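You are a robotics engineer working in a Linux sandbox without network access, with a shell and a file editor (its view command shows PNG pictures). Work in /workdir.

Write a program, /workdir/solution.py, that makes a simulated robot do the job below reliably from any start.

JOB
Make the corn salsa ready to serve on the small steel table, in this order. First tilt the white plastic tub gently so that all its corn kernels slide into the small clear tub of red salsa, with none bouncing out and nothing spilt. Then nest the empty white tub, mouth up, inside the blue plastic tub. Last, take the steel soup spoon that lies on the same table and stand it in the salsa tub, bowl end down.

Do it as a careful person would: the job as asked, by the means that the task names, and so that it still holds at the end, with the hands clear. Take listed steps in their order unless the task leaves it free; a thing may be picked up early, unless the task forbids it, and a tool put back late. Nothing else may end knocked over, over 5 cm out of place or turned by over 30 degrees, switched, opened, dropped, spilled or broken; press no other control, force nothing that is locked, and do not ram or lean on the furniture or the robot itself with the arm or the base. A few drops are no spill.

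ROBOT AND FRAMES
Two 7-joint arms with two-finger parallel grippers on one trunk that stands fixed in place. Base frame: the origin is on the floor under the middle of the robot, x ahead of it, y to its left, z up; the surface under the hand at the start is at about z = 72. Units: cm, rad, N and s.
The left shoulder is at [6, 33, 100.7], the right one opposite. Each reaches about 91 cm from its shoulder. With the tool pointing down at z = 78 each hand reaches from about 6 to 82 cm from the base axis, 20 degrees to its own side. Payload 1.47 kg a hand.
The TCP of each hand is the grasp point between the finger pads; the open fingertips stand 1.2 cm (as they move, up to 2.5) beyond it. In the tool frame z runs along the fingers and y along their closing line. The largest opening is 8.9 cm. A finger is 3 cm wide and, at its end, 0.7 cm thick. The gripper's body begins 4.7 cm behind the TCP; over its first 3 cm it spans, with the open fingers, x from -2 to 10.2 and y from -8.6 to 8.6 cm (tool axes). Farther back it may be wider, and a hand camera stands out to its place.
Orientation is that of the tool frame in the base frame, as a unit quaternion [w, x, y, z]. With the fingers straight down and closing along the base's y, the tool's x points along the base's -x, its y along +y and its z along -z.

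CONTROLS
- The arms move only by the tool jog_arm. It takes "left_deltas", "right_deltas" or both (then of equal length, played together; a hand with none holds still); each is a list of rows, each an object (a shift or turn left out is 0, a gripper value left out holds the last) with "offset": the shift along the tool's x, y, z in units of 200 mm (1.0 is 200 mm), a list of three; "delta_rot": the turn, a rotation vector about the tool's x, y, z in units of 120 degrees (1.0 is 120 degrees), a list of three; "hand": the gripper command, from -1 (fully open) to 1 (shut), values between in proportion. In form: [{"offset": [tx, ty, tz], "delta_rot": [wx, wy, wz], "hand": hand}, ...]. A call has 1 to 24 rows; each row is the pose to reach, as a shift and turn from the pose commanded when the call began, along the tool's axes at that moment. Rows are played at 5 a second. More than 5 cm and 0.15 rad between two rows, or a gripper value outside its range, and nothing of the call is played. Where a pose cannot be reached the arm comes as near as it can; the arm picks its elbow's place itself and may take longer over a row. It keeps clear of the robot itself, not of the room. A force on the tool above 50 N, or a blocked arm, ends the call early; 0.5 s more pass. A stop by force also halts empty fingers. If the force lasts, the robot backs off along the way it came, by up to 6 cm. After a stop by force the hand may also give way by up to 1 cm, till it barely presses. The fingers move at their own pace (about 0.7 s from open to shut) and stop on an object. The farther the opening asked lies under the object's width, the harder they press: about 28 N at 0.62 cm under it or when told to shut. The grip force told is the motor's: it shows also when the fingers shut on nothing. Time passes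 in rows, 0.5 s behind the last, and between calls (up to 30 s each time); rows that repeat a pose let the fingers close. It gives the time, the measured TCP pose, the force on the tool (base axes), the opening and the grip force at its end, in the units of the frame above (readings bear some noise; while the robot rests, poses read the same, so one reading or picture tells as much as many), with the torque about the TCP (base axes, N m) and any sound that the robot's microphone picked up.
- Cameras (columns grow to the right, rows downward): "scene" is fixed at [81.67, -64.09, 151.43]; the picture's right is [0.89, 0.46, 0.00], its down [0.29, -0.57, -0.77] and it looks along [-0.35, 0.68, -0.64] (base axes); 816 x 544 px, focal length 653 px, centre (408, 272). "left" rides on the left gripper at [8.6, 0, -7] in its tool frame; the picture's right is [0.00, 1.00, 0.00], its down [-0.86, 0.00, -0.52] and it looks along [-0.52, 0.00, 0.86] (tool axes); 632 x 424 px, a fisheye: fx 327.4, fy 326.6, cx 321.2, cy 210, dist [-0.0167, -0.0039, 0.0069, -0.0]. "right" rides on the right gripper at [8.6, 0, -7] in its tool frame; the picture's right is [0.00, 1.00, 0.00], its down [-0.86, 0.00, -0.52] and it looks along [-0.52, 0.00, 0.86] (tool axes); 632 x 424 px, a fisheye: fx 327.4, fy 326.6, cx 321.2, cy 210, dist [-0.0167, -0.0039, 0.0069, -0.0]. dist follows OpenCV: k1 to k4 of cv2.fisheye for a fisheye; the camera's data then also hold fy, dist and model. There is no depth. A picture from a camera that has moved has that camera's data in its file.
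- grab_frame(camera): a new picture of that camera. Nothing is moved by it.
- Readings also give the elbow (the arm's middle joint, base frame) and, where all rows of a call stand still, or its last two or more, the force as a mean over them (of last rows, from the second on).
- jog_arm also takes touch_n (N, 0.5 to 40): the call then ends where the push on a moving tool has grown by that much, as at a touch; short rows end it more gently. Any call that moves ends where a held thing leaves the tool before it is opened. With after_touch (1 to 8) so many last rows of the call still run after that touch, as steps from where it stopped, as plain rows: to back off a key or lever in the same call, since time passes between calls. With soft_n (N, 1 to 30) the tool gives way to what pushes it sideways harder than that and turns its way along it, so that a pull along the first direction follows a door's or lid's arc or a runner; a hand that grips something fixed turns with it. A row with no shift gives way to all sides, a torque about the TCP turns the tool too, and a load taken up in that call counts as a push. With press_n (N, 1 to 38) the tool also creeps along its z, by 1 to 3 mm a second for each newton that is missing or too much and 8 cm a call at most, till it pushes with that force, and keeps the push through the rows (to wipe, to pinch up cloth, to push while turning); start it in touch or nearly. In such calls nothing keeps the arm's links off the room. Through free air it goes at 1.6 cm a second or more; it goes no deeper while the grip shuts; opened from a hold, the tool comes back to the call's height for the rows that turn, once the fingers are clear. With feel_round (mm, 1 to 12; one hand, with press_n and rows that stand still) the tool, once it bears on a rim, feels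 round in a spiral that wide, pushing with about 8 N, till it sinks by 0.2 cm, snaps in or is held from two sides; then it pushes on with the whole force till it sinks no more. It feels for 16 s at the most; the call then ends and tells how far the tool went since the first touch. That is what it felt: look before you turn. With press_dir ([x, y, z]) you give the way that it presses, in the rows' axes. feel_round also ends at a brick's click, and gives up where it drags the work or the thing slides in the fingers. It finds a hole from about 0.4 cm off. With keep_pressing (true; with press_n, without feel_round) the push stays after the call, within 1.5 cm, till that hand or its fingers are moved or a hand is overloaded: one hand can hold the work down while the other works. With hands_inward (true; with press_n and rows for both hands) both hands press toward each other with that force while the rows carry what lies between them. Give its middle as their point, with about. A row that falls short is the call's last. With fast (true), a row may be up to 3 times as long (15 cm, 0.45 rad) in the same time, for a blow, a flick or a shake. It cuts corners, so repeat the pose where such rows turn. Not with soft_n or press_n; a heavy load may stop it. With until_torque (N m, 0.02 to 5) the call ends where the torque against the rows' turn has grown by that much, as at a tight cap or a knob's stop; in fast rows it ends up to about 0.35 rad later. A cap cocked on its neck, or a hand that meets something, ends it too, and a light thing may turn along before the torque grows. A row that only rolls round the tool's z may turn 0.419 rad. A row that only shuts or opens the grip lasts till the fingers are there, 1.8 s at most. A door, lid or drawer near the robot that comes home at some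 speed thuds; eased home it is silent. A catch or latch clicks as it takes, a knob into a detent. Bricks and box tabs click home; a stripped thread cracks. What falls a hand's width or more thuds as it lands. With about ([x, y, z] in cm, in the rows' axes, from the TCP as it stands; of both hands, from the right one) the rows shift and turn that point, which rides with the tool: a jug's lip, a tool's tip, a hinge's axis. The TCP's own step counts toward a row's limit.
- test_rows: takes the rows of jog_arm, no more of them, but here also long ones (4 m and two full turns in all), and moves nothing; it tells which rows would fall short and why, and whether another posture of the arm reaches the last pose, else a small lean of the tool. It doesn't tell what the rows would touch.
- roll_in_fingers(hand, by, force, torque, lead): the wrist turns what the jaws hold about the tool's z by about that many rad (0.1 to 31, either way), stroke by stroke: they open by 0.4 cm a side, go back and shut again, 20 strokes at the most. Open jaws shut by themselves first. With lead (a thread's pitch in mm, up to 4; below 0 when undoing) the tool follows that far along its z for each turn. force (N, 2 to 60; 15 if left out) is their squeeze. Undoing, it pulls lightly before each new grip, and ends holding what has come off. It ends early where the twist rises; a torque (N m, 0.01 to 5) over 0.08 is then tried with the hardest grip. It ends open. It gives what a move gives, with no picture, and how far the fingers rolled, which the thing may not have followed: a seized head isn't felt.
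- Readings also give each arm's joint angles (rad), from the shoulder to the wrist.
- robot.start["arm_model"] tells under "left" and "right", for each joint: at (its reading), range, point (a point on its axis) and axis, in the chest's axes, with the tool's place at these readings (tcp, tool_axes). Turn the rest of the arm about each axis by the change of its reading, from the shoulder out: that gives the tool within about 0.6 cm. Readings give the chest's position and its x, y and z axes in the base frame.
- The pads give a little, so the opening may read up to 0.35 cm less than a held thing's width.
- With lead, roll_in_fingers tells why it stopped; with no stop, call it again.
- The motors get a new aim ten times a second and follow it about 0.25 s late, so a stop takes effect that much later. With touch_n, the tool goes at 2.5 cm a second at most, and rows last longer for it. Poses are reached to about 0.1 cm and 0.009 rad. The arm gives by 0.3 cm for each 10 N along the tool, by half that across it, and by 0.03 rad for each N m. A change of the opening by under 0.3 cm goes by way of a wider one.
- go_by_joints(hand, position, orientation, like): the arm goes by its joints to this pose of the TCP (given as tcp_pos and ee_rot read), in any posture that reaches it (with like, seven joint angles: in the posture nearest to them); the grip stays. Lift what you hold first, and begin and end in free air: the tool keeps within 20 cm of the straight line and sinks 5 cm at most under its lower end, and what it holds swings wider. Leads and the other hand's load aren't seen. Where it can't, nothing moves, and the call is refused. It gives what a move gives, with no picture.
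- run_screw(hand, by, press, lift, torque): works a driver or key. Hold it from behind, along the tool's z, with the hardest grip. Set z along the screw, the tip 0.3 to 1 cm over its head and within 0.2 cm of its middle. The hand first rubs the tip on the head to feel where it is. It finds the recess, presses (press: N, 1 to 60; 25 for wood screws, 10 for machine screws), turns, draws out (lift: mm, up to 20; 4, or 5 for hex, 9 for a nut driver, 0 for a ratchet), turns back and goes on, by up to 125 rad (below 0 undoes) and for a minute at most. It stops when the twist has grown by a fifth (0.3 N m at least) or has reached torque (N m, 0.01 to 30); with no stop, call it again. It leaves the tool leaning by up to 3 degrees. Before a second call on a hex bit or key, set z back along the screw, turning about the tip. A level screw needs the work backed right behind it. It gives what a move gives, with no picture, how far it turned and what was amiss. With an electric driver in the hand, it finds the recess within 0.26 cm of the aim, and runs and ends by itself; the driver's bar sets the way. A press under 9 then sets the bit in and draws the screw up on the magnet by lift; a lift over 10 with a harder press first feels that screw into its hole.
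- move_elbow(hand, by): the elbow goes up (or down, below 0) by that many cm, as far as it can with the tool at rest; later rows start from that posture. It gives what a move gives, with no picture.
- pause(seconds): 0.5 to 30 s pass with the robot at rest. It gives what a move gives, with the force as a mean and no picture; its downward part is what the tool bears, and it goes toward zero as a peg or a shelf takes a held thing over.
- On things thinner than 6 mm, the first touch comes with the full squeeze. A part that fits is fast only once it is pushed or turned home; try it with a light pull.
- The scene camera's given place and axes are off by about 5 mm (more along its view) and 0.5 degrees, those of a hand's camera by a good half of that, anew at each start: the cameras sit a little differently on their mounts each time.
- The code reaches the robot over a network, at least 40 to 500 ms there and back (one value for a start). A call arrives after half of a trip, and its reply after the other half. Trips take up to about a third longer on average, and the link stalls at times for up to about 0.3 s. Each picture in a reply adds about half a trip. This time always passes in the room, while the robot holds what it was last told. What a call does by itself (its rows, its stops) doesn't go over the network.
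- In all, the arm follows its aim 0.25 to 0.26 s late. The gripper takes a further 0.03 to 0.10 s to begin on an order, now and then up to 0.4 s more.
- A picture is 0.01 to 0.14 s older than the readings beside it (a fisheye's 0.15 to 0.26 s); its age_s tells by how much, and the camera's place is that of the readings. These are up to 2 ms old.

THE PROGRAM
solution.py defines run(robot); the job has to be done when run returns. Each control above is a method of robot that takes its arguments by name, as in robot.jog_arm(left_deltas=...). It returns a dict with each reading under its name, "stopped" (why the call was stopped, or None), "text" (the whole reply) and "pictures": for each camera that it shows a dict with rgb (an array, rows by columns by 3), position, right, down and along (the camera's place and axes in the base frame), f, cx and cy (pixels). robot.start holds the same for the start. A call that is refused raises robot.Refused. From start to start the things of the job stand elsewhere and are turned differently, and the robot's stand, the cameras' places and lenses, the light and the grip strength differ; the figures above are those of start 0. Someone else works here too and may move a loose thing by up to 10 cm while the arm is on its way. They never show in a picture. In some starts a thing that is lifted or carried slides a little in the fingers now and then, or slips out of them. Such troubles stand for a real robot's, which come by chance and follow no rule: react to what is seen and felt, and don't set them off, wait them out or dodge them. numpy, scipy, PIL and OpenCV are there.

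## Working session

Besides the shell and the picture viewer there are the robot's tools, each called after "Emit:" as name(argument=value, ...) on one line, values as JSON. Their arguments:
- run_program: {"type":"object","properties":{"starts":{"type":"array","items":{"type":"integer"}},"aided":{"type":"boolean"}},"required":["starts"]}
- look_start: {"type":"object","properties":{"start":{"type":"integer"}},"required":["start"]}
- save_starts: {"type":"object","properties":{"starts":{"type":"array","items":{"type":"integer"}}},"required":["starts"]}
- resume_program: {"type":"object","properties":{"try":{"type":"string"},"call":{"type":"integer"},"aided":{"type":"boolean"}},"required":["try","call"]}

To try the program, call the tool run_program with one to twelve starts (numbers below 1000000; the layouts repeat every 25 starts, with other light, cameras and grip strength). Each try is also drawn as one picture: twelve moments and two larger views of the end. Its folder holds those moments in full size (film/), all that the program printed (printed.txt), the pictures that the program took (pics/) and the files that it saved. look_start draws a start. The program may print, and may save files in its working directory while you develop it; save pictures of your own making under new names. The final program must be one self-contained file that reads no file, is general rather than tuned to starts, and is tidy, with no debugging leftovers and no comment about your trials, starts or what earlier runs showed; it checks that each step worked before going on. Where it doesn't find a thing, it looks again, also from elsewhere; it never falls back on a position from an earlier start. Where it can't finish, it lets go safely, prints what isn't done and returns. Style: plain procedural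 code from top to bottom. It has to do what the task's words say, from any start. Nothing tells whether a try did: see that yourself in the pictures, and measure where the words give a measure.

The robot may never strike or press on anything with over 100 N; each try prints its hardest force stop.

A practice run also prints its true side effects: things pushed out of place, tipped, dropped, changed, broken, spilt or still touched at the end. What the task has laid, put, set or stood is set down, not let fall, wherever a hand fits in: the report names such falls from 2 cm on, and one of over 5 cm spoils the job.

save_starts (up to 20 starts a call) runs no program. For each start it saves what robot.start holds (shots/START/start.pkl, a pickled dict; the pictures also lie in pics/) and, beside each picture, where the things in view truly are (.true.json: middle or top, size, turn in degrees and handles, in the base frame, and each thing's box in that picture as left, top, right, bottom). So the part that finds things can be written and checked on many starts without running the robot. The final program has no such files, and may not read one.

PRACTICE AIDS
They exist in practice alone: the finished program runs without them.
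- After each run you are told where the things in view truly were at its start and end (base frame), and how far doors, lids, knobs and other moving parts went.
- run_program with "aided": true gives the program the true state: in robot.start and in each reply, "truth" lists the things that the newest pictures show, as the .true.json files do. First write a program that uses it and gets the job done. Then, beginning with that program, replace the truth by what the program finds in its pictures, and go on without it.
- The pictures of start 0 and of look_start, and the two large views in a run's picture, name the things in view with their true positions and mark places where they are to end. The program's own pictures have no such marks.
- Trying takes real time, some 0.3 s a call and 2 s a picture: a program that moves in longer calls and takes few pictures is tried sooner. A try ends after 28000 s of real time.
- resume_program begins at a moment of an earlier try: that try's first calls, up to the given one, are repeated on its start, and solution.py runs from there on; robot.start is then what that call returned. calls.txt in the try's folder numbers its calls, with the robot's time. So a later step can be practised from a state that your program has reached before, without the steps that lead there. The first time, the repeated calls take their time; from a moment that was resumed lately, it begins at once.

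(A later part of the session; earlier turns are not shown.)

```bash
cd /workdir/dev; ls; cat build.sh; wc -l final.py p_*.py; cat p_log.py; cat t_force.py
```

```text
base.py
bench_hold.py
brief.sh
build.sh
digest.py
e1.py
e10.py
e11.py
e12.py
e13.py
e14.py
e15.py
e16.py
e17.py
e2.py
e3.py
e4.py
e5.py
e6.py
e7.py
e8.py
e9.py
edit.py
final.py
final_v31.py
geo.py
h2.py
harness.py
keep.sh
log.txt
mont.py
p_eyes.py
p_eyes_old.py
p_head.py
p_head_old.py
p_log.py
p_main.py
p_main_v1.py
pics.py
pourcheck.py
pourcheck2.py
reach.py
replay_hold.py
showlog.py
showmap.py
stray.py
t_22.py
t_arg.py
t_flip.py
t_force.py
t_fwd.py
t_grip.py
t_lean.py
t_map.py
t_pour.py
t_reach.py
t_show.py
t_spoon.py
#!/bin/bash
cd /workdir/dev; cat p_head.py p_eyes.py p_main.py > final.py; cat final.py "$@" > ../solution.py; python3 -m pyflakes final.py 2>/dev/null; python3 -c "compile(open('../solution.py').read(),'s','exec')"; wc -l final.py
   846 final.py
   165 p_eyes.py
   160 p_eyes_old.py
   211 p_head.py
   163 p_head_old.py
    53 p_log.py
   470 p_main.py
   429 p_main_v1.py
  2497 total


# ======== dev shim
import json, sys, time
LOG=open('log.txt','w')
def log(*a): print(*a,file=LOG,flush=True)
TR={}; NCALL=[0]; KN={}
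def chain(): 
    f=sys._getframe(2); n=[]
    while f:
        if f.f_globals is globals() and f.f_code.co_name not in('g','succeeds','run','_run','look','move','set_fingers'): n.append(f.f_code.co_name)
        f=f.f_back
    return '<'.join(n)
def wrap_robot(robot):
    for name in ('jog_arm','grab_frame','pause','go_by_joints','test_rows','move_elbow'):
        def w(f,name):
            def g(**k):
                try: r=f(**k)
                except robot.Refused as e: NCALL[0]+=1; log('REFUSED',name,str(e)[:300]); raise
                NCALL[0]+=1
                if name in('jog_arm','go_by_joints'):
                    h=k.get('hand') or ('left' if 'left_deltas' in k else 'right')
                    log(NCALL[0],name[:3],h,r['clock'],r[h+'_tcp_pos'],'w',r[h+'_grip_width'],'q',np.round(r[h+'_joint angles'],1).tolist(),'elb',np.round(r[h+'_elbow']).astype(int).tolist(),'F',r[h+'_force'],chain(),(r['stopped'] or '')[:80],*[l[:100] for l in r['text'].split('\n') if 'sound' in l.lower() or 'heard' in l.lower()])
                if name=='grab_frame':
                    cam=k['camera']; now={}
                    for t in r.get('truth',[]):
                        if t['name'] in('salsa tub','soup spoon','plastic tub'): now.setdefault(t['name'],[]).append([t['centre'],t['tilt'],t['yaw']])
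                    KN.clear(); KN.update(now)
                    log('PIC',json.dumps(dict(n=NCALL[0],cam=cam,tag=chain(),tcp=tcp(cam).round(4).tolist() if cam!='scene' else None,truth=now,H=holds[cam].round(4).tolist() if cam in holds else None,err=camera_errors[cam].round(3).tolist() if cam in camera_errors else None,places={k:v.round(3).tolist() for k,v in places.items()})))
                return r
            return g
        setattr(robot,name,w(getattr(robot,name),name))
QS=[]
def spy(name,after):
    f=globals()[name]
    def g(*a,**k):
        n=len(QS)
        try: r=f(*a,**k)
        except Setback as e: log('  FAIL',name,e,np.round(QS[n:],2).tolist()); raise
        after(a,r,QS[n:]); return r
    globals()[name]=g
def err(T,kind):
    return min((np.round(T[:2,3]-c[:2],2).tolist() for c,_,_ in KN.get(kind,[])),key=np.linalg.norm,default=None)
spy('quality',lambda a,r,q: QS.append(r))
spy('match',lambda a,r,q: log('  match',a[1],'q %.2f'%max(q,default=0),None if r is None else (r[:3,3].round(2).tolist(),err(r,'salsa tub' if a[1]=='salsa' else 'plastic tub'))))
spy('gauge_hold',lambda a,r,q: log('  hold q %.2f lean %.1f roll %.1f'%(q[-1],np.degrees(np.arcsin(holds['left'][0,2])),np.degrees(np.arcsin(holds['left'][2,1]))),holds['left'][:3,3].round(2),'err',err(carried('left')@frame(-4.5*Z),'plastic tub'),'tilt %.0f'%np.degrees(np.arccos(carried('left')[2,2]))))
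spy('likeness',lambda a,r,q: log('  likeness %.2f'%r,a[2][:3,3].round(1),'%.0f'%azimuth(a[2][:3,0]),KN.get('soup spoon','')))
spy('corn_in_tub',lambda a,r,q: log('  corn',r))
spy('calibrate',lambda a,r,q: log('  calib',np.round(q,2),camera_errors[a[1]].round(2)))
spy('nest_tub',lambda a,r,q: log('  nested',np.round(q[-1],2),(places['white tub']-places['blue tub'])[:3,3].round(2)))
_run=run
def run(robot):
    wrap_robot(robot); t=time.process_time(); _run(robot); log('cpu',time.process_time()-t)

# ======== forced troubles
import os
N=int(os.getcwd().split('start')[1]); CNT={}
def nth(key):
    CNT[key]=CNT.get(key,0)+1; return CNT[key]
def shift(name,dx,dy): places[name]=frame([dx,dy,0])@places[name]; log('  FORCED shift',name,dx,dy)
_confirm,_search,_move,_take=confirm,search,move,take_tub
CASE=CASES[N]
def confirm(picture,name):
    k=(sys._getframe(1).f_code.co_name,name); n=nth(k)
    if ('before',*k,n) in CASE: shift(name,*CASE[('before',*k,n)])
    _confirm(picture,name)
    if ('after',*k,n) in CASE: shift(name,*CASE[('after',*k,n)])
def search(robot,hand,wanted):
    if ('forget',wanted) in CASE and nth(('s',wanted,hand))==1: places.pop(wanted,None); log('  FORCED forget',wanted)
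    _search(robot,hand,wanted)
def move(robot,hand,*goals,**k):
    who=sys._getframe(1).f_code.co_name
    if hand in holds:
        key=('slip',who,nth(('m',who)))
        if key in CASE:
            _move(robot,hand,blend(tcp(hand),goals[0],CASE[key]),**k); log('  FORCED slip')
            set_fingers(robot,hand,3); _move(robot,hand,raised(tcp(hand),6)); set_fingers(robot,hand,0)
    return _move(robot,hand,*goals,**k)
def stand_spoon(robot,f=stand_spoon):
    if 'spoon' in CASE: f(robot)
```

```bash
cd /workdir/dev; cat p_head.py; cat p_main.py
```

```text
"""Pour the corn into the salsa, nest the white tub in the blue one, stand the spoon in the salsa.

The left hand works the white tub and the right hand the spoon. Things are found by laying their
outlines on the edges in the pictures of the hand cameras. Lengths are in cm, angles in degrees.
"""
import cv2
import numpy as np
from scipy.spatial.transform import Rotation

# A tub's frame lies in the middle of its mouth, with z out of it.
TABLE = 72.0
TUB_RIM, TUB_FOOT, TUB_HEIGHT, TUB_TAPER = 6.5, 5.0, 9.0, 10.0
NESTED_RISE = 3.1
SALSA_RIM, SALSA_HEIGHT, SALSA_RED = 4.9, 10.2, 0.23
# The spoon's frame lies on the table under its middle, with x toward the bowl.
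SPOON_TIP = np.array([8.85, 0.0, 1.1])

SHOULDER = {"left": np.array([6.0, 33.0, 100.7]), "right": np.array([6.0, -33.0, 100.7])}
WRIST = np.array([0.0, 0.0, -24.7])
ARM_LENGTH, WRIST_CRANK = 64.87, 7.6
BACKWARD_REACH = 67.5  # how far from its shoulder the right hand can dip the spoon with the wrist bent backward
WIDE_OPEN = 8.9
ATTEMPTS = 9

X, Y, Z = np.eye(3)
inv = np.linalg.inv

readings = {}       # the robot's latest readings
camera_errors = {}  # hand: how far the given place of its camera is off, in the tool's axes
places = {}         # thing: the frame in which it last stood
holds = {}          # hand: the tool's pose in the frame of the thing that it holds
misses = []         # (kind, frame): where the spoon proved not to be, or a hand met something
CARGO = {"left": "white tub", "right": "spoon"}


class Setback(Exception):
    """A check failed: the step has to be begun again."""


# ---------------------------------------------------------------- geometry

def turn(axis, degrees):
    return Rotation.from_rotvec(np.asarray(axis) * np.radians(degrees)).as_matrix()


def heading(degrees):
    return turn(Z, degrees) @ X


def azimuth(vector):
    return np.degrees(np.arctan2(vector[1], vector[0]))


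def wrapped(degrees):
    return (degrees + 180) % 360 - 180


def frame(position, axes=np.eye(3)):
    T = np.eye(4)
    T[:3, :3], T[:3, 3] = axes, position
    return T


def raised(T, height):
    return frame(height * Z) @ T


def placed(T, points):
    return np.asarray(points) @ T[:3, :3].T + T[:3, 3]


def apart(A, B):
    """The distance and the angle between two frames."""
    return np.linalg.norm(A[:3, 3] - B[:3, 3]), np.degrees(Rotation.from_matrix(A[:3, :3].T @ B[:3, :3]).magnitude())


def blend(A, B, share):
    twist = Rotation.from_matrix(A[:3, :3].T @ B[:3, :3]).as_rotvec()
    return frame(A[:3, 3] + share * (B[:3, 3] - A[:3, 3]), A[:3, :3] @ Rotation.from_rotvec(share * twist).as_matrix())


def bearing(hand, point):
    """The direction in which a shoulder sees a point."""
    return azimuth(point - SHOULDER[hand])


def tool_pose(position, yaw, lean):
    """Fingers down, camera on the side of yaw, then the fingers raised by lean toward that side."""
    return frame(position, turn(Z, yaw) @ turn(Y, -lean) @ np.diag([1.0, -1.0, -1.0]))


# ---------------------------------------------------------------- moving

def tcp(hand):
    w, x, y, z = readings[hand + "_ee_rot"]
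    return frame(readings[hand + "_tcp_pos"], Rotation.from_quat([x, y, z, w]).as_matrix())


def opening(hand):
    return readings[hand + "_grip_width"]


def carried(hand):
    """The frame of the thing in a hand."""
    return tcp(hand) @ inv(holds[hand])


def bent_backward(hand):
    return hand == "right" and readings["right_joint angles"][5] < 0


def spare_reach(hand, T):
    """How much farther the arm could stretch at this pose, with the wrist bent the way it is now."""
    arm = SHOULDER[hand] - placed(T, WRIST)
    along = arm @ T[:3, 2]
    across = np.sqrt(max(arm @ arm - along ** 2, 0)) + WRIST_CRANK * (1 if bent_backward(hand) else -1)
    return ARM_LENGTH - np.hypot(across, along)


def within_reach(hand, T):
    """The pose, drawn back toward the shoulder if the arm would be nearly straight there."""
    return frame(-max(0, 3 - spare_reach(hand, T)) * heading(bearing(hand, placed(T, WRIST)))) @ T


def set_fingers(robot, hand, width):
    """Open the fingers to a width; 0 shuts them with full force."""
    readings.update(robot.jog_arm(**{hand + "_deltas": [{"hand": 1 - 2 * width / WIDE_OPEN}] * 4}))


def check_grip(robot, hand):
    if "left the tool" in (readings["stopped"] or ""):
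        set_fingers(robot, hand, 0)
        readings["stopped"] = f"the {CARGO[hand]} shifted in the fingers"
    if opening(hand) < 0.17:
        del holds[hand], places[CARGO[hand]]
        raise Setback(f"the {CARGO[hand]} is not in the fingers")


def deltas(hand, poses):
    """The rows that lead a hand through some poses, as the argument of a call."""
    shifts = [inv(tcp(hand)) @ T for T in poses]
    return {hand + "_deltas": [{"offset": (D[:3, 3] / 20).tolist(),
                                "delta_rot": (Rotation.from_matrix(D[:3, :3]).as_rotvec(degrees=True) / 120).tolist()}
                               for D in shifts]}


def can_go(robot, hand, *goals):
    """Whether the arm can go from pose to pose, clear of the robot and within the range of its joints."""
    return "fall short" not in robot.test_rows(**deltas(hand, goals))["text"]


def move(robot, hand, *goals, step=3.5, angle=6.0, **touch):
    """Go straight from pose to pose, by at most step and angle a row. True if it ended at a touch."""
    if min(spare_reach(hand, goal) for goal in goals) < 0:
        raise Setback(f"the {hand} hand cannot reach that far")
    path = [tcp(hand)]
    for goal in goals:
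        start = path[-1]
        count = int(np.ceil(max(1, *np.divide(apart(start, goal), (step, angle)))))
        path += [blend(start, goal, (row + 1) / count) for row in range(count)]
    path = path[1:] if touch else path[1:] + path[-1:] * 2
    for first in range(0, len(path), 24):
        batch = path[first:first + 24]
        readings.update(robot.jog_arm(**deltas(hand, batch), **touch))
        if hand in holds:
            check_grip(robot, hand)
        if touch and "as much as was asked" in (readings["stopped"] or ""):
            return True
        distance, twist = apart(tcp(hand), batch[-1])
        if readings["stopped"] or distance > 1.0 or twist > 2.5:
            raise Setback(readings["stopped"] or f"the {hand} hand fell short")
    return False


def swing(robot, hand, goal, **pace):
    """Move to a pose, turning about the vertical the way that the last joint has room for."""
    def yaw_to_arm(T):
        return azimuth(T[:3, 1]) + (270 if bent_backward(hand) else 90) - bearing(hand, T[:3, 3])

    start = tcp(hand)
    joint = np.degrees(readings[hand + "_joint angles"][6]) * (1 if hand == "left" else -1)
    yaw = (wrapped(yaw_to_arm(goal)) - joint - wrapped(yaw_to_arm(start) - joint)
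           + bearing(hand, goal[:3, 3]) - bearing(hand, start[:3, 3]))
    unturned = frame(goal[:3, 3], turn(Z, -yaw) @ goal[:3, :3])
    stages = []
    for share in np.linspace(0, 1, 2 + int(abs(yaw) / 60))[1:]:
        T = blend(start, unturned, share)
        stages.append(frame(T[:3, 3], turn(Z, share * yaw) @ T[:3, :3]))
    move(robot, hand, *stages, **pace)


def change_posture(robot, hand, goal, *postures):
    """Go by the joints to a pose, in the first of some postures that the arm can take."""
    x, y, z, w = Rotation.from_matrix(goal[:3, :3]).as_quat()
    for like in postures:
        try:
            readings.update(robot.go_by_joints(hand=hand, position=goal[:3, 3].tolist(),
                                               orientation=[w, x, y, z], like=like))
            return
        except robot.Refused:
            continue


def back_off(robot, hand):
    """Rise clear of everything on the table, with the fingers apart if they are empty."""
    if hand not in holds and opening(hand) < 2:
        set_fingers(robot, hand, 2.9)
    height = TABLE + (22 if hand == "left" else 27) - tcp(hand)[2, 3]
    if height > 0:
        move(robot, hand, raised(tcp(hand), height), step=1.5)


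# ---------------------------------------------------------------- finding

OVERVIEWS = {"left": [tool_pose([62, 16, 107], -10, 42), tool_pose([58, 22, 105], 15, 42),
                      tool_pose([60, 6, 105], -15, 42), tool_pose([70, 28, 106], 0, 45)],
             "right": [tool_pose([44, -28, 106], 42, 38), tool_pose([54, -36, 106], 40, 38),
                       tool_pose([40, -16, 108], 62, 38)]}
SPOON_VIEWS = [tool_pose([44, -20, 94], 0, 15), tool_pose([42, -27, 90], 0, 25),
               tool_pose([38, -32, 92], 55, 25), tool_pose([38, -22, 94], -45, 20)]
SPOON_REGIONS = [([42, -24], [0, 0, 0]), ([64, -21], [22, 3, 8]), ([56, 4], [14, 28, 10])]


def calibrate(robot, hand):
    """Learn how a camera sits on its mount from where it shows the open fingers."""
    picture = robot.grab_frame(camera=hand)["pictures"][hand]
    picture = prepared(picture, np.zeros(picture["rgb"].shape[:2], bool))
    T = fit([picture], FINGERS, tcp(hand), [0.3, 0.3, 0.3, 0, 0, 0], blurs=(6, 4, 3, 2, 1.4, 1, 0.7, 0.5))
    camera_errors[hand] = (inv(tcp(hand)) @ T)[:3, 3] * (quality([picture], FINGERS, T) > 0.3)


def gauge_hold(picture):
    """Measure anew how the white tub sits in the left hand. Its wall can slide and turn only between the pads."""
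    last = inv(TUB_WALL) @ holds["left"]
    guess = TUB_WALL @ tool_pose(last[:3, 3] * [1, 0, 1], 0, np.degrees(np.arcsin(last[0, 2])))
    outline = placed(inv(guess), WHOLE_TUB)
    fits = [fit([picture], outline, tcp("left") @ frame([0, 0, 0], turn(Y, slip)), [0.2, 0.1, 0.2, 0.8, 2, 0.5],
                blurs=(3, 2, 1.4, 1, 0.7)) for slip in range(-10, 11, 5)]
    fits.append(fit([picture], outline, tcp("left"), [1, 0.05, 1, 0.3, 12, 0.3], blurs=(8, 6, 4, 3, 2, 1.4, 1, 0.7)))
    best = max(fits, key=lambda T: quality([picture], outline, T))
    if quality([picture], outline, best) < 0.18:
        raise Setback("the white tub cannot be made out in the hand")
    hold = guess @ inv(best) @ tcp("left")
    holds["left"] = frame([0, 0, 0], turn(Z, -90 - azimuth(hold[:3, 1]))) @ hold


def look(robot, hand):
    """A new picture of a hand's camera, with the gripper and a held tub masked out."""
    picture = dict(robot.grab_frame(camera=hand)["pictures"][hand])
    picture["position"] = picture["position"] - tcp(hand)[:3, :3] @ camera_errors[hand]
    picture["gripper"] = behind_gripper(picture, tcp(hand), opening(hand))
    picture = prepared(picture, picture["gripper"])
    if hand == "left" and hand in holds:
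        gauge_hold(picture)
        picture = prepared(picture, picture["gripper"] | patch(picture, placed(carried(hand), TUB_BODY)))
    return picture


def tints(picture, area):
    """How blue and how red the pixels of an area are."""
    red, green, blue = cv2.GaussianBlur(picture["shades"], (0, 0), 1.5)[area].T
    return green - red, red - green - 0.6 * (green - blue)


def has_colour(picture, name, T):
    """Whether the inside of a tub's circle has the colour of that tub."""
    inside = patch(picture, placed(T, TUBS[name][0] * [0.9, 0.9, 1])) & (picture["clear"] > 0)
    if not inside.any():
        return False
    blueness, redness = tints(picture, inside)
    if np.median(blueness) > 0.15:
        return name == "blue tub"
    return name == ("salsa" if np.percentile(redness, 70) > SALSA_RED else "white tub")


def match(picture, name, guesses):
    """The frame near one of some guesses in which a picture shows a tub best, or None."""
    circle, _, doubt = TUBS[name]
    outline = strokes(circle)
    fits = [fit([picture], outline, T, [0.4, 0.4, doubt, 0, 0, 0]) for T in guesses]
    fits = [T for T in fits if has_colour(picture, name, T) and quality([picture], outline, T) > 0.32]
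    return max(fits, key=lambda T: quality([picture], outline, T), default=None)


def search(robot, hand, wanted):
    """Look over the table, from one place after another, until a tub is found. Note the others too."""
    for view in OVERVIEWS[hand]:
        if wanted in places:
            return
        swing(robot, hand, view)
        picture = look(robot, hand)
        for name in [name for name in TUBS if name not in places]:
            circle, height, _ = TUBS[name]
            guesses = sweep([picture], [strokes(circle)], height, [72, 3], 40, count=24, cell=0.16)
            T = match(picture, name, [T for T in guesses if has_colour(picture, name, T)][:4])
            if T is not None:
                places[name] = frame([*T[:2, 3], height])
    if wanted not in places:
        raise Setback(f"the {wanted} was not found")


def confirm(picture, name):
    """Refine the place of a tub; forget it if the tub is no longer there."""
    last = places.pop(name)
    T = match(picture, name, [last])
    if T is None:
        raise Setback(f"the {name} is not where it was seen")
    places[name] = frame([*T[:2, 3], last[2, 3]], last[:3, :3])


def corn_in_tub(picture):
    """Whether anything in the held tub is yellower than its wall."""
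    inside = patch(picture, placed(carried("left"), ring(6.0, 0))) & ~picture["gripper"]
    yellowness = cv2.GaussianBlur(picture["shades"][..., 0] - picture["shades"][..., 2], (0, 0), 2)[inside]
    return (yellowness > np.percentile(yellowness, 30) + 0.16).sum() > 100


def likeness(pictures, parts, T):
    """The geometric mean of the qualities of a thing's parts: high only if each of them shows."""
    return np.prod([max(quality(pictures, part, T), 0) for part in parts]) ** (1 / len(parts))


def missed(kind, T):
    """How often this has gone wrong at about this frame."""
    return sum(kind == other and apart(T, F)[0] < 2 and apart(T, F)[1] < 8 for other, F in misses)


def search_spoon(robot):
    """Look for the spoon from four sides, over one part of the table after another."""
    set_fingers(robot, "right", WIDE_OPEN)
    for centre, shift in SPOON_REGIONS:
        pictures = []
        for view in SPOON_VIEWS:
            swing(robot, "right", frame(shift) @ view)
            pictures.append(look(robot, "right"))
        fits = [fit(pictures, np.concatenate(SPOON), T, [0.15, 0.1, 0.1, 0, 0, 1], blurs=(1.4, 1, 0.7, 0.5))
                for T in sweep(pictures, SPOON, TABLE, centre, 20, yaws=range(0, 360, 2), count=6)]
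        scores = [likeness(pictures, SPOON, T) * 0.8 ** missed("look", T) for T in fits]
        if max(scores, default=0) > 0.15:
            places["spoon"] = fits[np.argmax(scores)]
            return
    raise Setback("the spoon was not found")


def confirm_spoon(picture, least):
    """Refine the place of the spoon from close by."""
    T = fit([picture], np.concatenate(SPOON), places["spoon"], [0.3, 0.2, 0.1, 0, 0, 1.5])
    if likeness([picture], HANDLE, T) < least:
        misses.append(("look", places["spoon"]))
        raise Setback("the spoon is not where it was seen")
    places["spoon"] = frame([*T[:2, 3], TABLE], T[:3, :3])


def salsa_below(picture):
    """Whether salsa shows in its place, if only between the fingers."""
    _, redness = tints(picture, patch(picture, placed(places["salsa"], TUBS["salsa"][0])))
    return (redness > SALSA_RED).sum() > 600


def spoon_stands(picture, salsa, way, roll):
    """Whether the spoon's handle shows above the salsa tub, leaning roughly toward way, rolled about its length."""
    leaning = frame([-1.0, 0, -9.7], turn(Z, 180) @ turn(Y, 64) @ turn(X, roll)) @ frame(-SPOON_TIP)
    sides = [placed(leaning, side[side[:, 0, 0] < 0]) for side in HANDLE]
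    fits = [fit([picture], np.concatenate(sides), frame(salsa, turn(Z, way + aside)), [0.6, 0.4, 0.3, 3, 3, 8],
                blurs=(6, 4, 3, 2, 1.4, 1, 0.7)) for aside in (0, -20, 20)]
    return max(likeness([picture], sides, T) for T in fits) > 0.34


# ---------------------------------------------------------------- the white tub

def rim_grip(lean):
    """The tool in the tub's frame: the fingers astride its wall, 4 cm deep, leaning along the wall."""
    height = 2.45 * np.cos(np.radians(lean)) + 1.5 * np.sin(np.radians(lean)) - 4.0
    return TUB_WALL @ tool_pose([-0.008 * lean, 0, height], 0, lean)


def upright(position, hold, aside=0):
    """The tub at a position, turned so that the wrist lies toward the shoulder."""
    return frame(position, turn(Z, bearing("left", position) - azimuth(-placed(hold, WRIST)) + aside))


def carrying(position):
    """The tool's pose that holds the tub at a position, as upright as the arm's reach allows."""
    T, axis = upright(position, holds["left"]), heading(bearing("left", position) - 90)
    poses = [frame(position, turn(axis, tilt) @ T[:3, :3]) @ holds["left"] for tilt in range(0, 21, 2)]
    return next((pose for pose in poses if spare_reach("left", pose) > 1), poses[-1])


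def pouring(salsa, side, aside, tilt):
    """The tool's pose that tilts the tub with its lip just over the mouth of the salsa tub.

    The fingers hold the rim side degrees from its highest point, and the tub points aside degrees
    farther toward the shoulder. The wrist stays above the things around. While the tilt is too
    small for corn to leave, the hand keeps back from where it could not reach.
    """
    way = bearing("left", salsa) + 137 + aside - np.degrees(np.arcsin(holds["left"][0, 2]))
    ahead, axes = heading(way), turn(heading(way + 90), tilt)
    lip, foot = axes @ (TUB_RIM * ahead), axes @ (TUB_FOOT * ahead - TUB_HEIGHT * Z)
    mouth = salsa - 1.6 * ahead + (1.0 + max(0, lip[2] - foot[2])) * Z - lip
    pose = frame(mouth, axes @ turn(Z, way - 90 + side)) @ holds["left"]
    pose = raised(pose, max(0, TABLE + 14.3 - placed(pose, [0, 0, -29])[2]))
    return within_reach("left", pose) if tilt < 82 else pose


def take_tub(robot):
    set_fingers(robot, "left", 3.6)
    search(robot, "left", "white tub")
    aside = (0, -30, 30)[missed("rim", places["white tub"]) % 3]
    for lean in range(35, 56, 5):
        grip = rim_grip(lean)
        if spare_reach("left", upright(places["white tub"][:3, 3], grip, aside) @ grip) > 1.5:
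            break
    for height in (12, 5.4):
        move(robot, "left", raised(upright(places["white tub"][:3, 3], grip, aside) @ grip, height))
        confirm(look(robot, "left"), "white tub")
    tub = upright(places["white tub"][:3, 3], grip, aside)
    if move(robot, "left", tub @ grip, step=0.6, touch_n=5):
        misses.append(("rim", places["white tub"]))
        raise Setback("the fingers met something at the rim of the white tub")
    set_fingers(robot, "left", 0)
    holds["left"] = inv(tub) @ tcp("left")
    check_grip(robot, "left")
    move(robot, "left", raised(tcp("left"), 13), step=1, angle=3)
    look(robot, "left")


def tip_out(robot, salsa):
    """Tilt the held tub over the salsa, slowly and stage by stage until it is empty, and tilt it back."""
    def spare(manner):
        return min(5, *[spare_reach("left", pouring(salsa, *manner, tilt)) for tilt in range(86, 132, 5)])

    def tilt_tub(first, last, pace):
        tilts = np.linspace(first, last, 1 + abs(last - first) // 2)[1:]
        move(robot, "left", *[pouring(salsa, *manner, tilt) for tilt in tilts], step=0.5 * pace, angle=1.01 * pace)

    manner = max([(25, 0), (15, 0), (15, 10), (5, 10), (5, 20)], key=spare)
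    move(robot, "left", raised(pouring(salsa, *manner, 40), 1.5), step=2, angle=3.5)
    tilt_tub(40, 66, pace=2)
    tilt = 66
    try:
        while tilt < 146:
            picture = look(robot, "left")
            if tilt >= 126 and not corn_in_tub(picture):
                break
            confirm(picture, "salsa")
            if np.linalg.norm(places["salsa"][:3, 3] - salsa) > 1.2:
                raise Setback("the salsa is no longer under the lip of the white tub")
            tilt_tub(tilt, tilt + 10, pace=0.5)
            tilt += 10
    finally:
        if "left" in holds:
            tilt_tub(tilt, 40, pace=3)
            move(robot, "left", raised(tcp("left"), 1.5))


def pour_corn(robot):
    if "left" not in holds:
        take_tub(robot)
    search(robot, "left", "salsa")
    salsa = places["salsa"][:3, 3]
    beside = salsa + 14 * heading(bearing("left", salsa) + 70) + 11.8 * Z
    move(robot, "left", within_reach("left", carrying(beside)), step=2, angle=3.5)
    picture = look(robot, "left")
    if corn_in_tub(picture):
        confirm(picture, "salsa")
        tip_out(robot, places["salsa"][:3, 3])
        move(robot, "left", within_reach("left", carrying(beside)), step=2, angle=3.5)
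        if corn_in_tub(look(robot, "left")):
            raise Setback("there is still corn in the white tub")


def nest_tub(robot):
    if "left" not in holds:
        take_tub(robot)
    search(robot, "left", "blue tub")
    blue = places["blue tub"][:3, 3]
    beside = within_reach("left", carrying(blue + 13 * heading(bearing("left", blue) + 90) + 13 * Z))
    move(robot, "left", beside, step=2, angle=3.5)
    confirm(look(robot, "left"), "blue tub")

    blue = places["blue tub"][:3, 3]
    move(robot, "left", carrying(blue + 11.5 * Z), step=2, angle=3.5)
    look(robot, "left")
    move(robot, "left", carrying(blue + 10.5 * Z), step=0.5)
    seated = (move(robot, "left", carrying(blue + 5 * Z), step=0.5, touch_n=3)
              or move(robot, "left", carrying(blue + 2 * Z), step=0.2, touch_n=3))
    if not seated or carried("left")[2, 3] > blue[2] + NESTED_RISE + 2:
        raise Setback("the white tub did not seat in the blue one")
    del holds["left"], places["white tub"]
    set_fingers(robot, "left", 2.4)

    seat = frame(blue + NESTED_RISE * Z)
    move(robot, "left", raised(tcp("left"), 6), step=1.5)
    for view in (raised(tcp("left"), 5), raised(beside, 2)):
        move(robot, "left", within_reach("left", view), step=1.5)
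        picture = look(robot, "left")
        T = fit([picture], WHOLE_TUB, seat, [0.3, 0.3, 0.6, 2, 2, 0], blurs=(6, 4, 3, 2, 1.4, 1, 0.7))
        if quality([picture], WHOLE_TUB, T) > 0.16 and has_colour(picture, "white tub", T):
            places["white tub"] = T
            if abs(T[2, 3] - seat[2, 3]) < 1.2:
                return
    raise Setback("the white tub does not sit in the blue one")


# ---------------------------------------------------------------- the spoon

def bend_wrist(robot, backward):
    """Bend the right wrist forward, or backward for grips that have the camera on the robot's side."""
    poses = {False: tool_pose([48, -30, 108], 4, 45), True: tool_pose([48, -30, 108], 184, -45)}
    postures = {False: [[0.2, -0.3, -0.1, 2.3, 0, 1, 0]],
                True: [[0.2, -0.3, 0, 2.5, roll, -0.8, 0] for roll in (2.7, -2.7)]}
    if bent_backward("right") != backward:
        move(robot, "right", poses[not backward])
        change_posture(robot, "right", poses[backward], *postures[backward])


def handle_grip(lean, along):
    """The tool in the spoon's frame: the fingertips on the table, astride the handle, the camera over its end."""
    sine, cosine = np.sin(np.radians(lean)), np.cos(np.radians(lean))
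    return tool_pose([2.45 * sine - along, 0, 2.45 * cosine + 1.5 * abs(sine)], 180, lean)


def room(pose):
    """The least gap between the tubs and the camera or the knuckles of a hand at a pose."""
    corners = placed(pose, [[x, y, -6] for x in (4, 7, 10.2) for y in (-2.2, 2.2)]
                     + [[x, y, -4.5] for x in (-1.5, 1.5) for y in (-6.3, 6.3)])
    gaps = [9.0]
    for name, radius in (("salsa", SALSA_RIM), ("white tub", TUB_RIM)):
        if name in places:
            offsets = corners - places[name][:3, 3]
            gaps += list(np.maximum(np.hypot(offsets[:, 0], offsets[:, 1]) - radius, offsets[:, 2]))
    return min(gaps)


def choose_grip(robot, spoon):
    """The grip that the arm can take, that has met with something least often, and that leaves room to the tubs."""
    def merit(grip):
        pose = spoon @ grip
        return can_go(robot, "right", raised(pose, 22), pose), -missed("grip", pose), min(room(pose), 0.7)

    return max(handle_grip(-10, 3.3), handle_grip(15, 4.2), key=merit)


def take_spoon(robot):
    bend_wrist(robot, backward=False)
    search(robot, "right", "salsa")
    search_spoon(robot)
    spoon = places["spoon"]
    points_away = spoon[:3, 0] @ heading(bearing("right", placed(spoon, -3.6 * X))) > 0
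    backward = points_away and np.linalg.norm(places["salsa"][:3, 3] - SHOULDER["right"]) < BACKWARD_REACH
    move(robot, "right", raised(tcp("right"), 8))
    set_fingers(robot, "right", 2.9)
    if backward:
        bend_wrist(robot, backward=True)
    elif points_away:
        swing(robot, "right", raised(spoon @ handle_grip(15, 4.2), 22))

    grip = choose_grip(robot, spoon)
    move(robot, "right", raised(spoon @ grip, 22), raised(spoon @ grip, 14))
    for least, height, step in ((0.2, 8, 0.5), (0.2, 2.5, 0.5), (0.17, -1, 0.25)):
        confirm_spoon(look(robot, "right"), least)
        if move(robot, "right", raised(places["spoon"] @ grip, height), step=step, touch_n=3):
            break
    if tcp("right")[2, 3] > TABLE + grip[2, 3] + 0.4:
        misses.append(("grip", spoon @ grip))
        raise Setback("the hand met something above the spoon")
    set_fingers(robot, "right", 0)
    holds["right"] = inv(places["spoon"]) @ tcp("right")
    check_grip(robot, "right")

    above = raised(tcp("right"), 22)
    move(robot, "right", raised(tcp("right"), 9), step=1)
    move(robot, "right", above, step=2.5)
    if points_away:
        clear_of_trunk = above[:3, 3] + max(0, 34 - above[0, 3]) * X
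        yaw = bearing("right", clear_of_trunk) + (120 if backward else 35)
        swing(robot, "right", tool_pose(clear_of_trunk, yaw, 0))


def dipping(tip, way, pitch):
    """The tool's pose that holds the spoon with its tip at a point, its handle raised and leaning toward way."""
    return frame(tip, turn(Z, way + 180) @ turn(Y, pitch)) @ frame(-SPOON_TIP) @ holds["right"]


def stand_spoon(robot):
    if "right" not in holds:
        take_spoon(robot)
    search(robot, "right", "salsa")
    way = bearing("right", places["salsa"][:3, 3]) + 35
    ahead = heading(way)
    for back, height in ((8.5, 18), (5, 13.5)):
        view = tool_pose(places["salsa"][:3, 3] - back * ahead + height * Z, way, 40)
        swing(robot, "right", within_reach("right", view))
        confirm(look(robot, "right"), "salsa")

    salsa = places["salsa"][:3, 3]
    entry = salsa + (-0.2, -2.2, 1.8)[missed("dip", places["salsa"]) % 3] * ahead
    move(robot, "right", dipping(entry + 2 * Z, way, 76), step=2)
    if not move(robot, "right", dipping(entry - 7 * Z, way, 76), step=0.5, touch_n=2):
        move(robot, "right", dipping(entry - 11 * Z, way, 76), step=0.2, touch_n=2)
    if placed(carried("right"), SPOON_TIP)[2] > TABLE + 3:
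        misses.append(("dip", places["salsa"]))
        raise Setback("the spoon did not reach the bottom of the salsa")
    if not salsa_below(look(robot, "right")):
        raise Setback("the salsa does not show round the spoon")
    rolls = (0,) if opening("right") > 0.7 else (0, 90, -90)
    del holds["right"], places["spoon"]
    set_fingers(robot, "right", 3.2)
    move(robot, "right", tcp("right") @ frame(-7 * Z), step=1.5)

    for back, height, aside in ((10, 18, 0), (12, 12, 20), (14, 16, -10)):
        view = tool_pose(salsa - back * heading(way + aside) + height * Z, way + aside, 45)
        move(robot, "right", within_reach("right", view))
        picture = look(robot, "right")
        if any(spoon_stands(picture, salsa, way, roll) for roll in rolls):
            return
    raise Setback("the spoon does not show standing in the salsa")


# ---------------------------------------------------------------- the job

def ready_hand(robot, hand, corner, pose, posture):
    """Turn a hand's camera to the front, with room for all its joints, and calibrate it."""
    move(robot, hand, frame(corner, tcp(hand)[:3, :3]))
    swing(robot, hand, pose)
    change_posture(robot, hand, pose, posture)
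    set_fingers(robot, hand, WIDE_OPEN)
    calibrate(robot, hand)


def get_ready(robot):
    ready_hand(robot, "right", [38, -30, 112], tool_pose([46, -26, 100], 0, 22), [0.2, 0, 0, 2.3, 0, 0.7, 0])
    move(robot, "right", tool_pose([34, -58, 106], -40, 22))
    ready_hand(robot, "left", [42, 30, 112], OVERVIEWS["left"][0], [0.2, 0, 0, 2.2, -0.2, 0.35, 0.3])


def clear_left_hand(robot):
    move(robot, "left", tool_pose([55, 32, 104], -60, 55))


def put_back(robot, hand):
    """Set what a hand holds down where it was taken, and rise."""
    back_off(robot, hand)
    if hand in holds:
        place = places[CARGO[hand]]
        above, down = [carrying(place[:3, 3] + height * Z) if hand == "left" else raised(place @ holds[hand], height)
                       for height in (14, -1)]
        swing(robot, hand, above, step=2, angle=3.5)
        move(robot, hand, down, step=0.4, touch_n=3)
        if carried(hand)[2, 3] < place[2, 3] + 2:
            del holds[hand]
        back_off(robot, hand)


def succeeds(robot, action, *arguments):
    try:
        action(robot, *arguments)
    except (Setback, robot.Refused) as reason:
        print(f"{action.__name__}: {reason}")
        return False
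    return True


def run(robot):
    for memory in (readings, camera_errors, places, holds, misses):
        memory.clear()
    readings.update(robot.start)
    steps = [(get_ready, "left", None),
             (pour_corn, "left", "pouring the corn into the salsa"),
             (nest_tub, "left", "nesting the white tub in the blue one"),
             (clear_left_hand, "left", None),
             (stand_spoon, "right", "standing the spoon in the salsa")]
    for number, (step, hand, _) in enumerate(steps):
        for attempt in range(1, ATTEMPTS + 1):
            if succeeds(robot, step):
                break
            succeeds(robot, back_off if attempt % 3 else put_back, hand)
        else:
            print("Not done: " + ", ".join(wording for _, _, wording in steps[number:] if wording) + ".")
            return
    print("The corn is in the salsa, the white tub is in the blue one, and the spoon stands in the salsa.")
```

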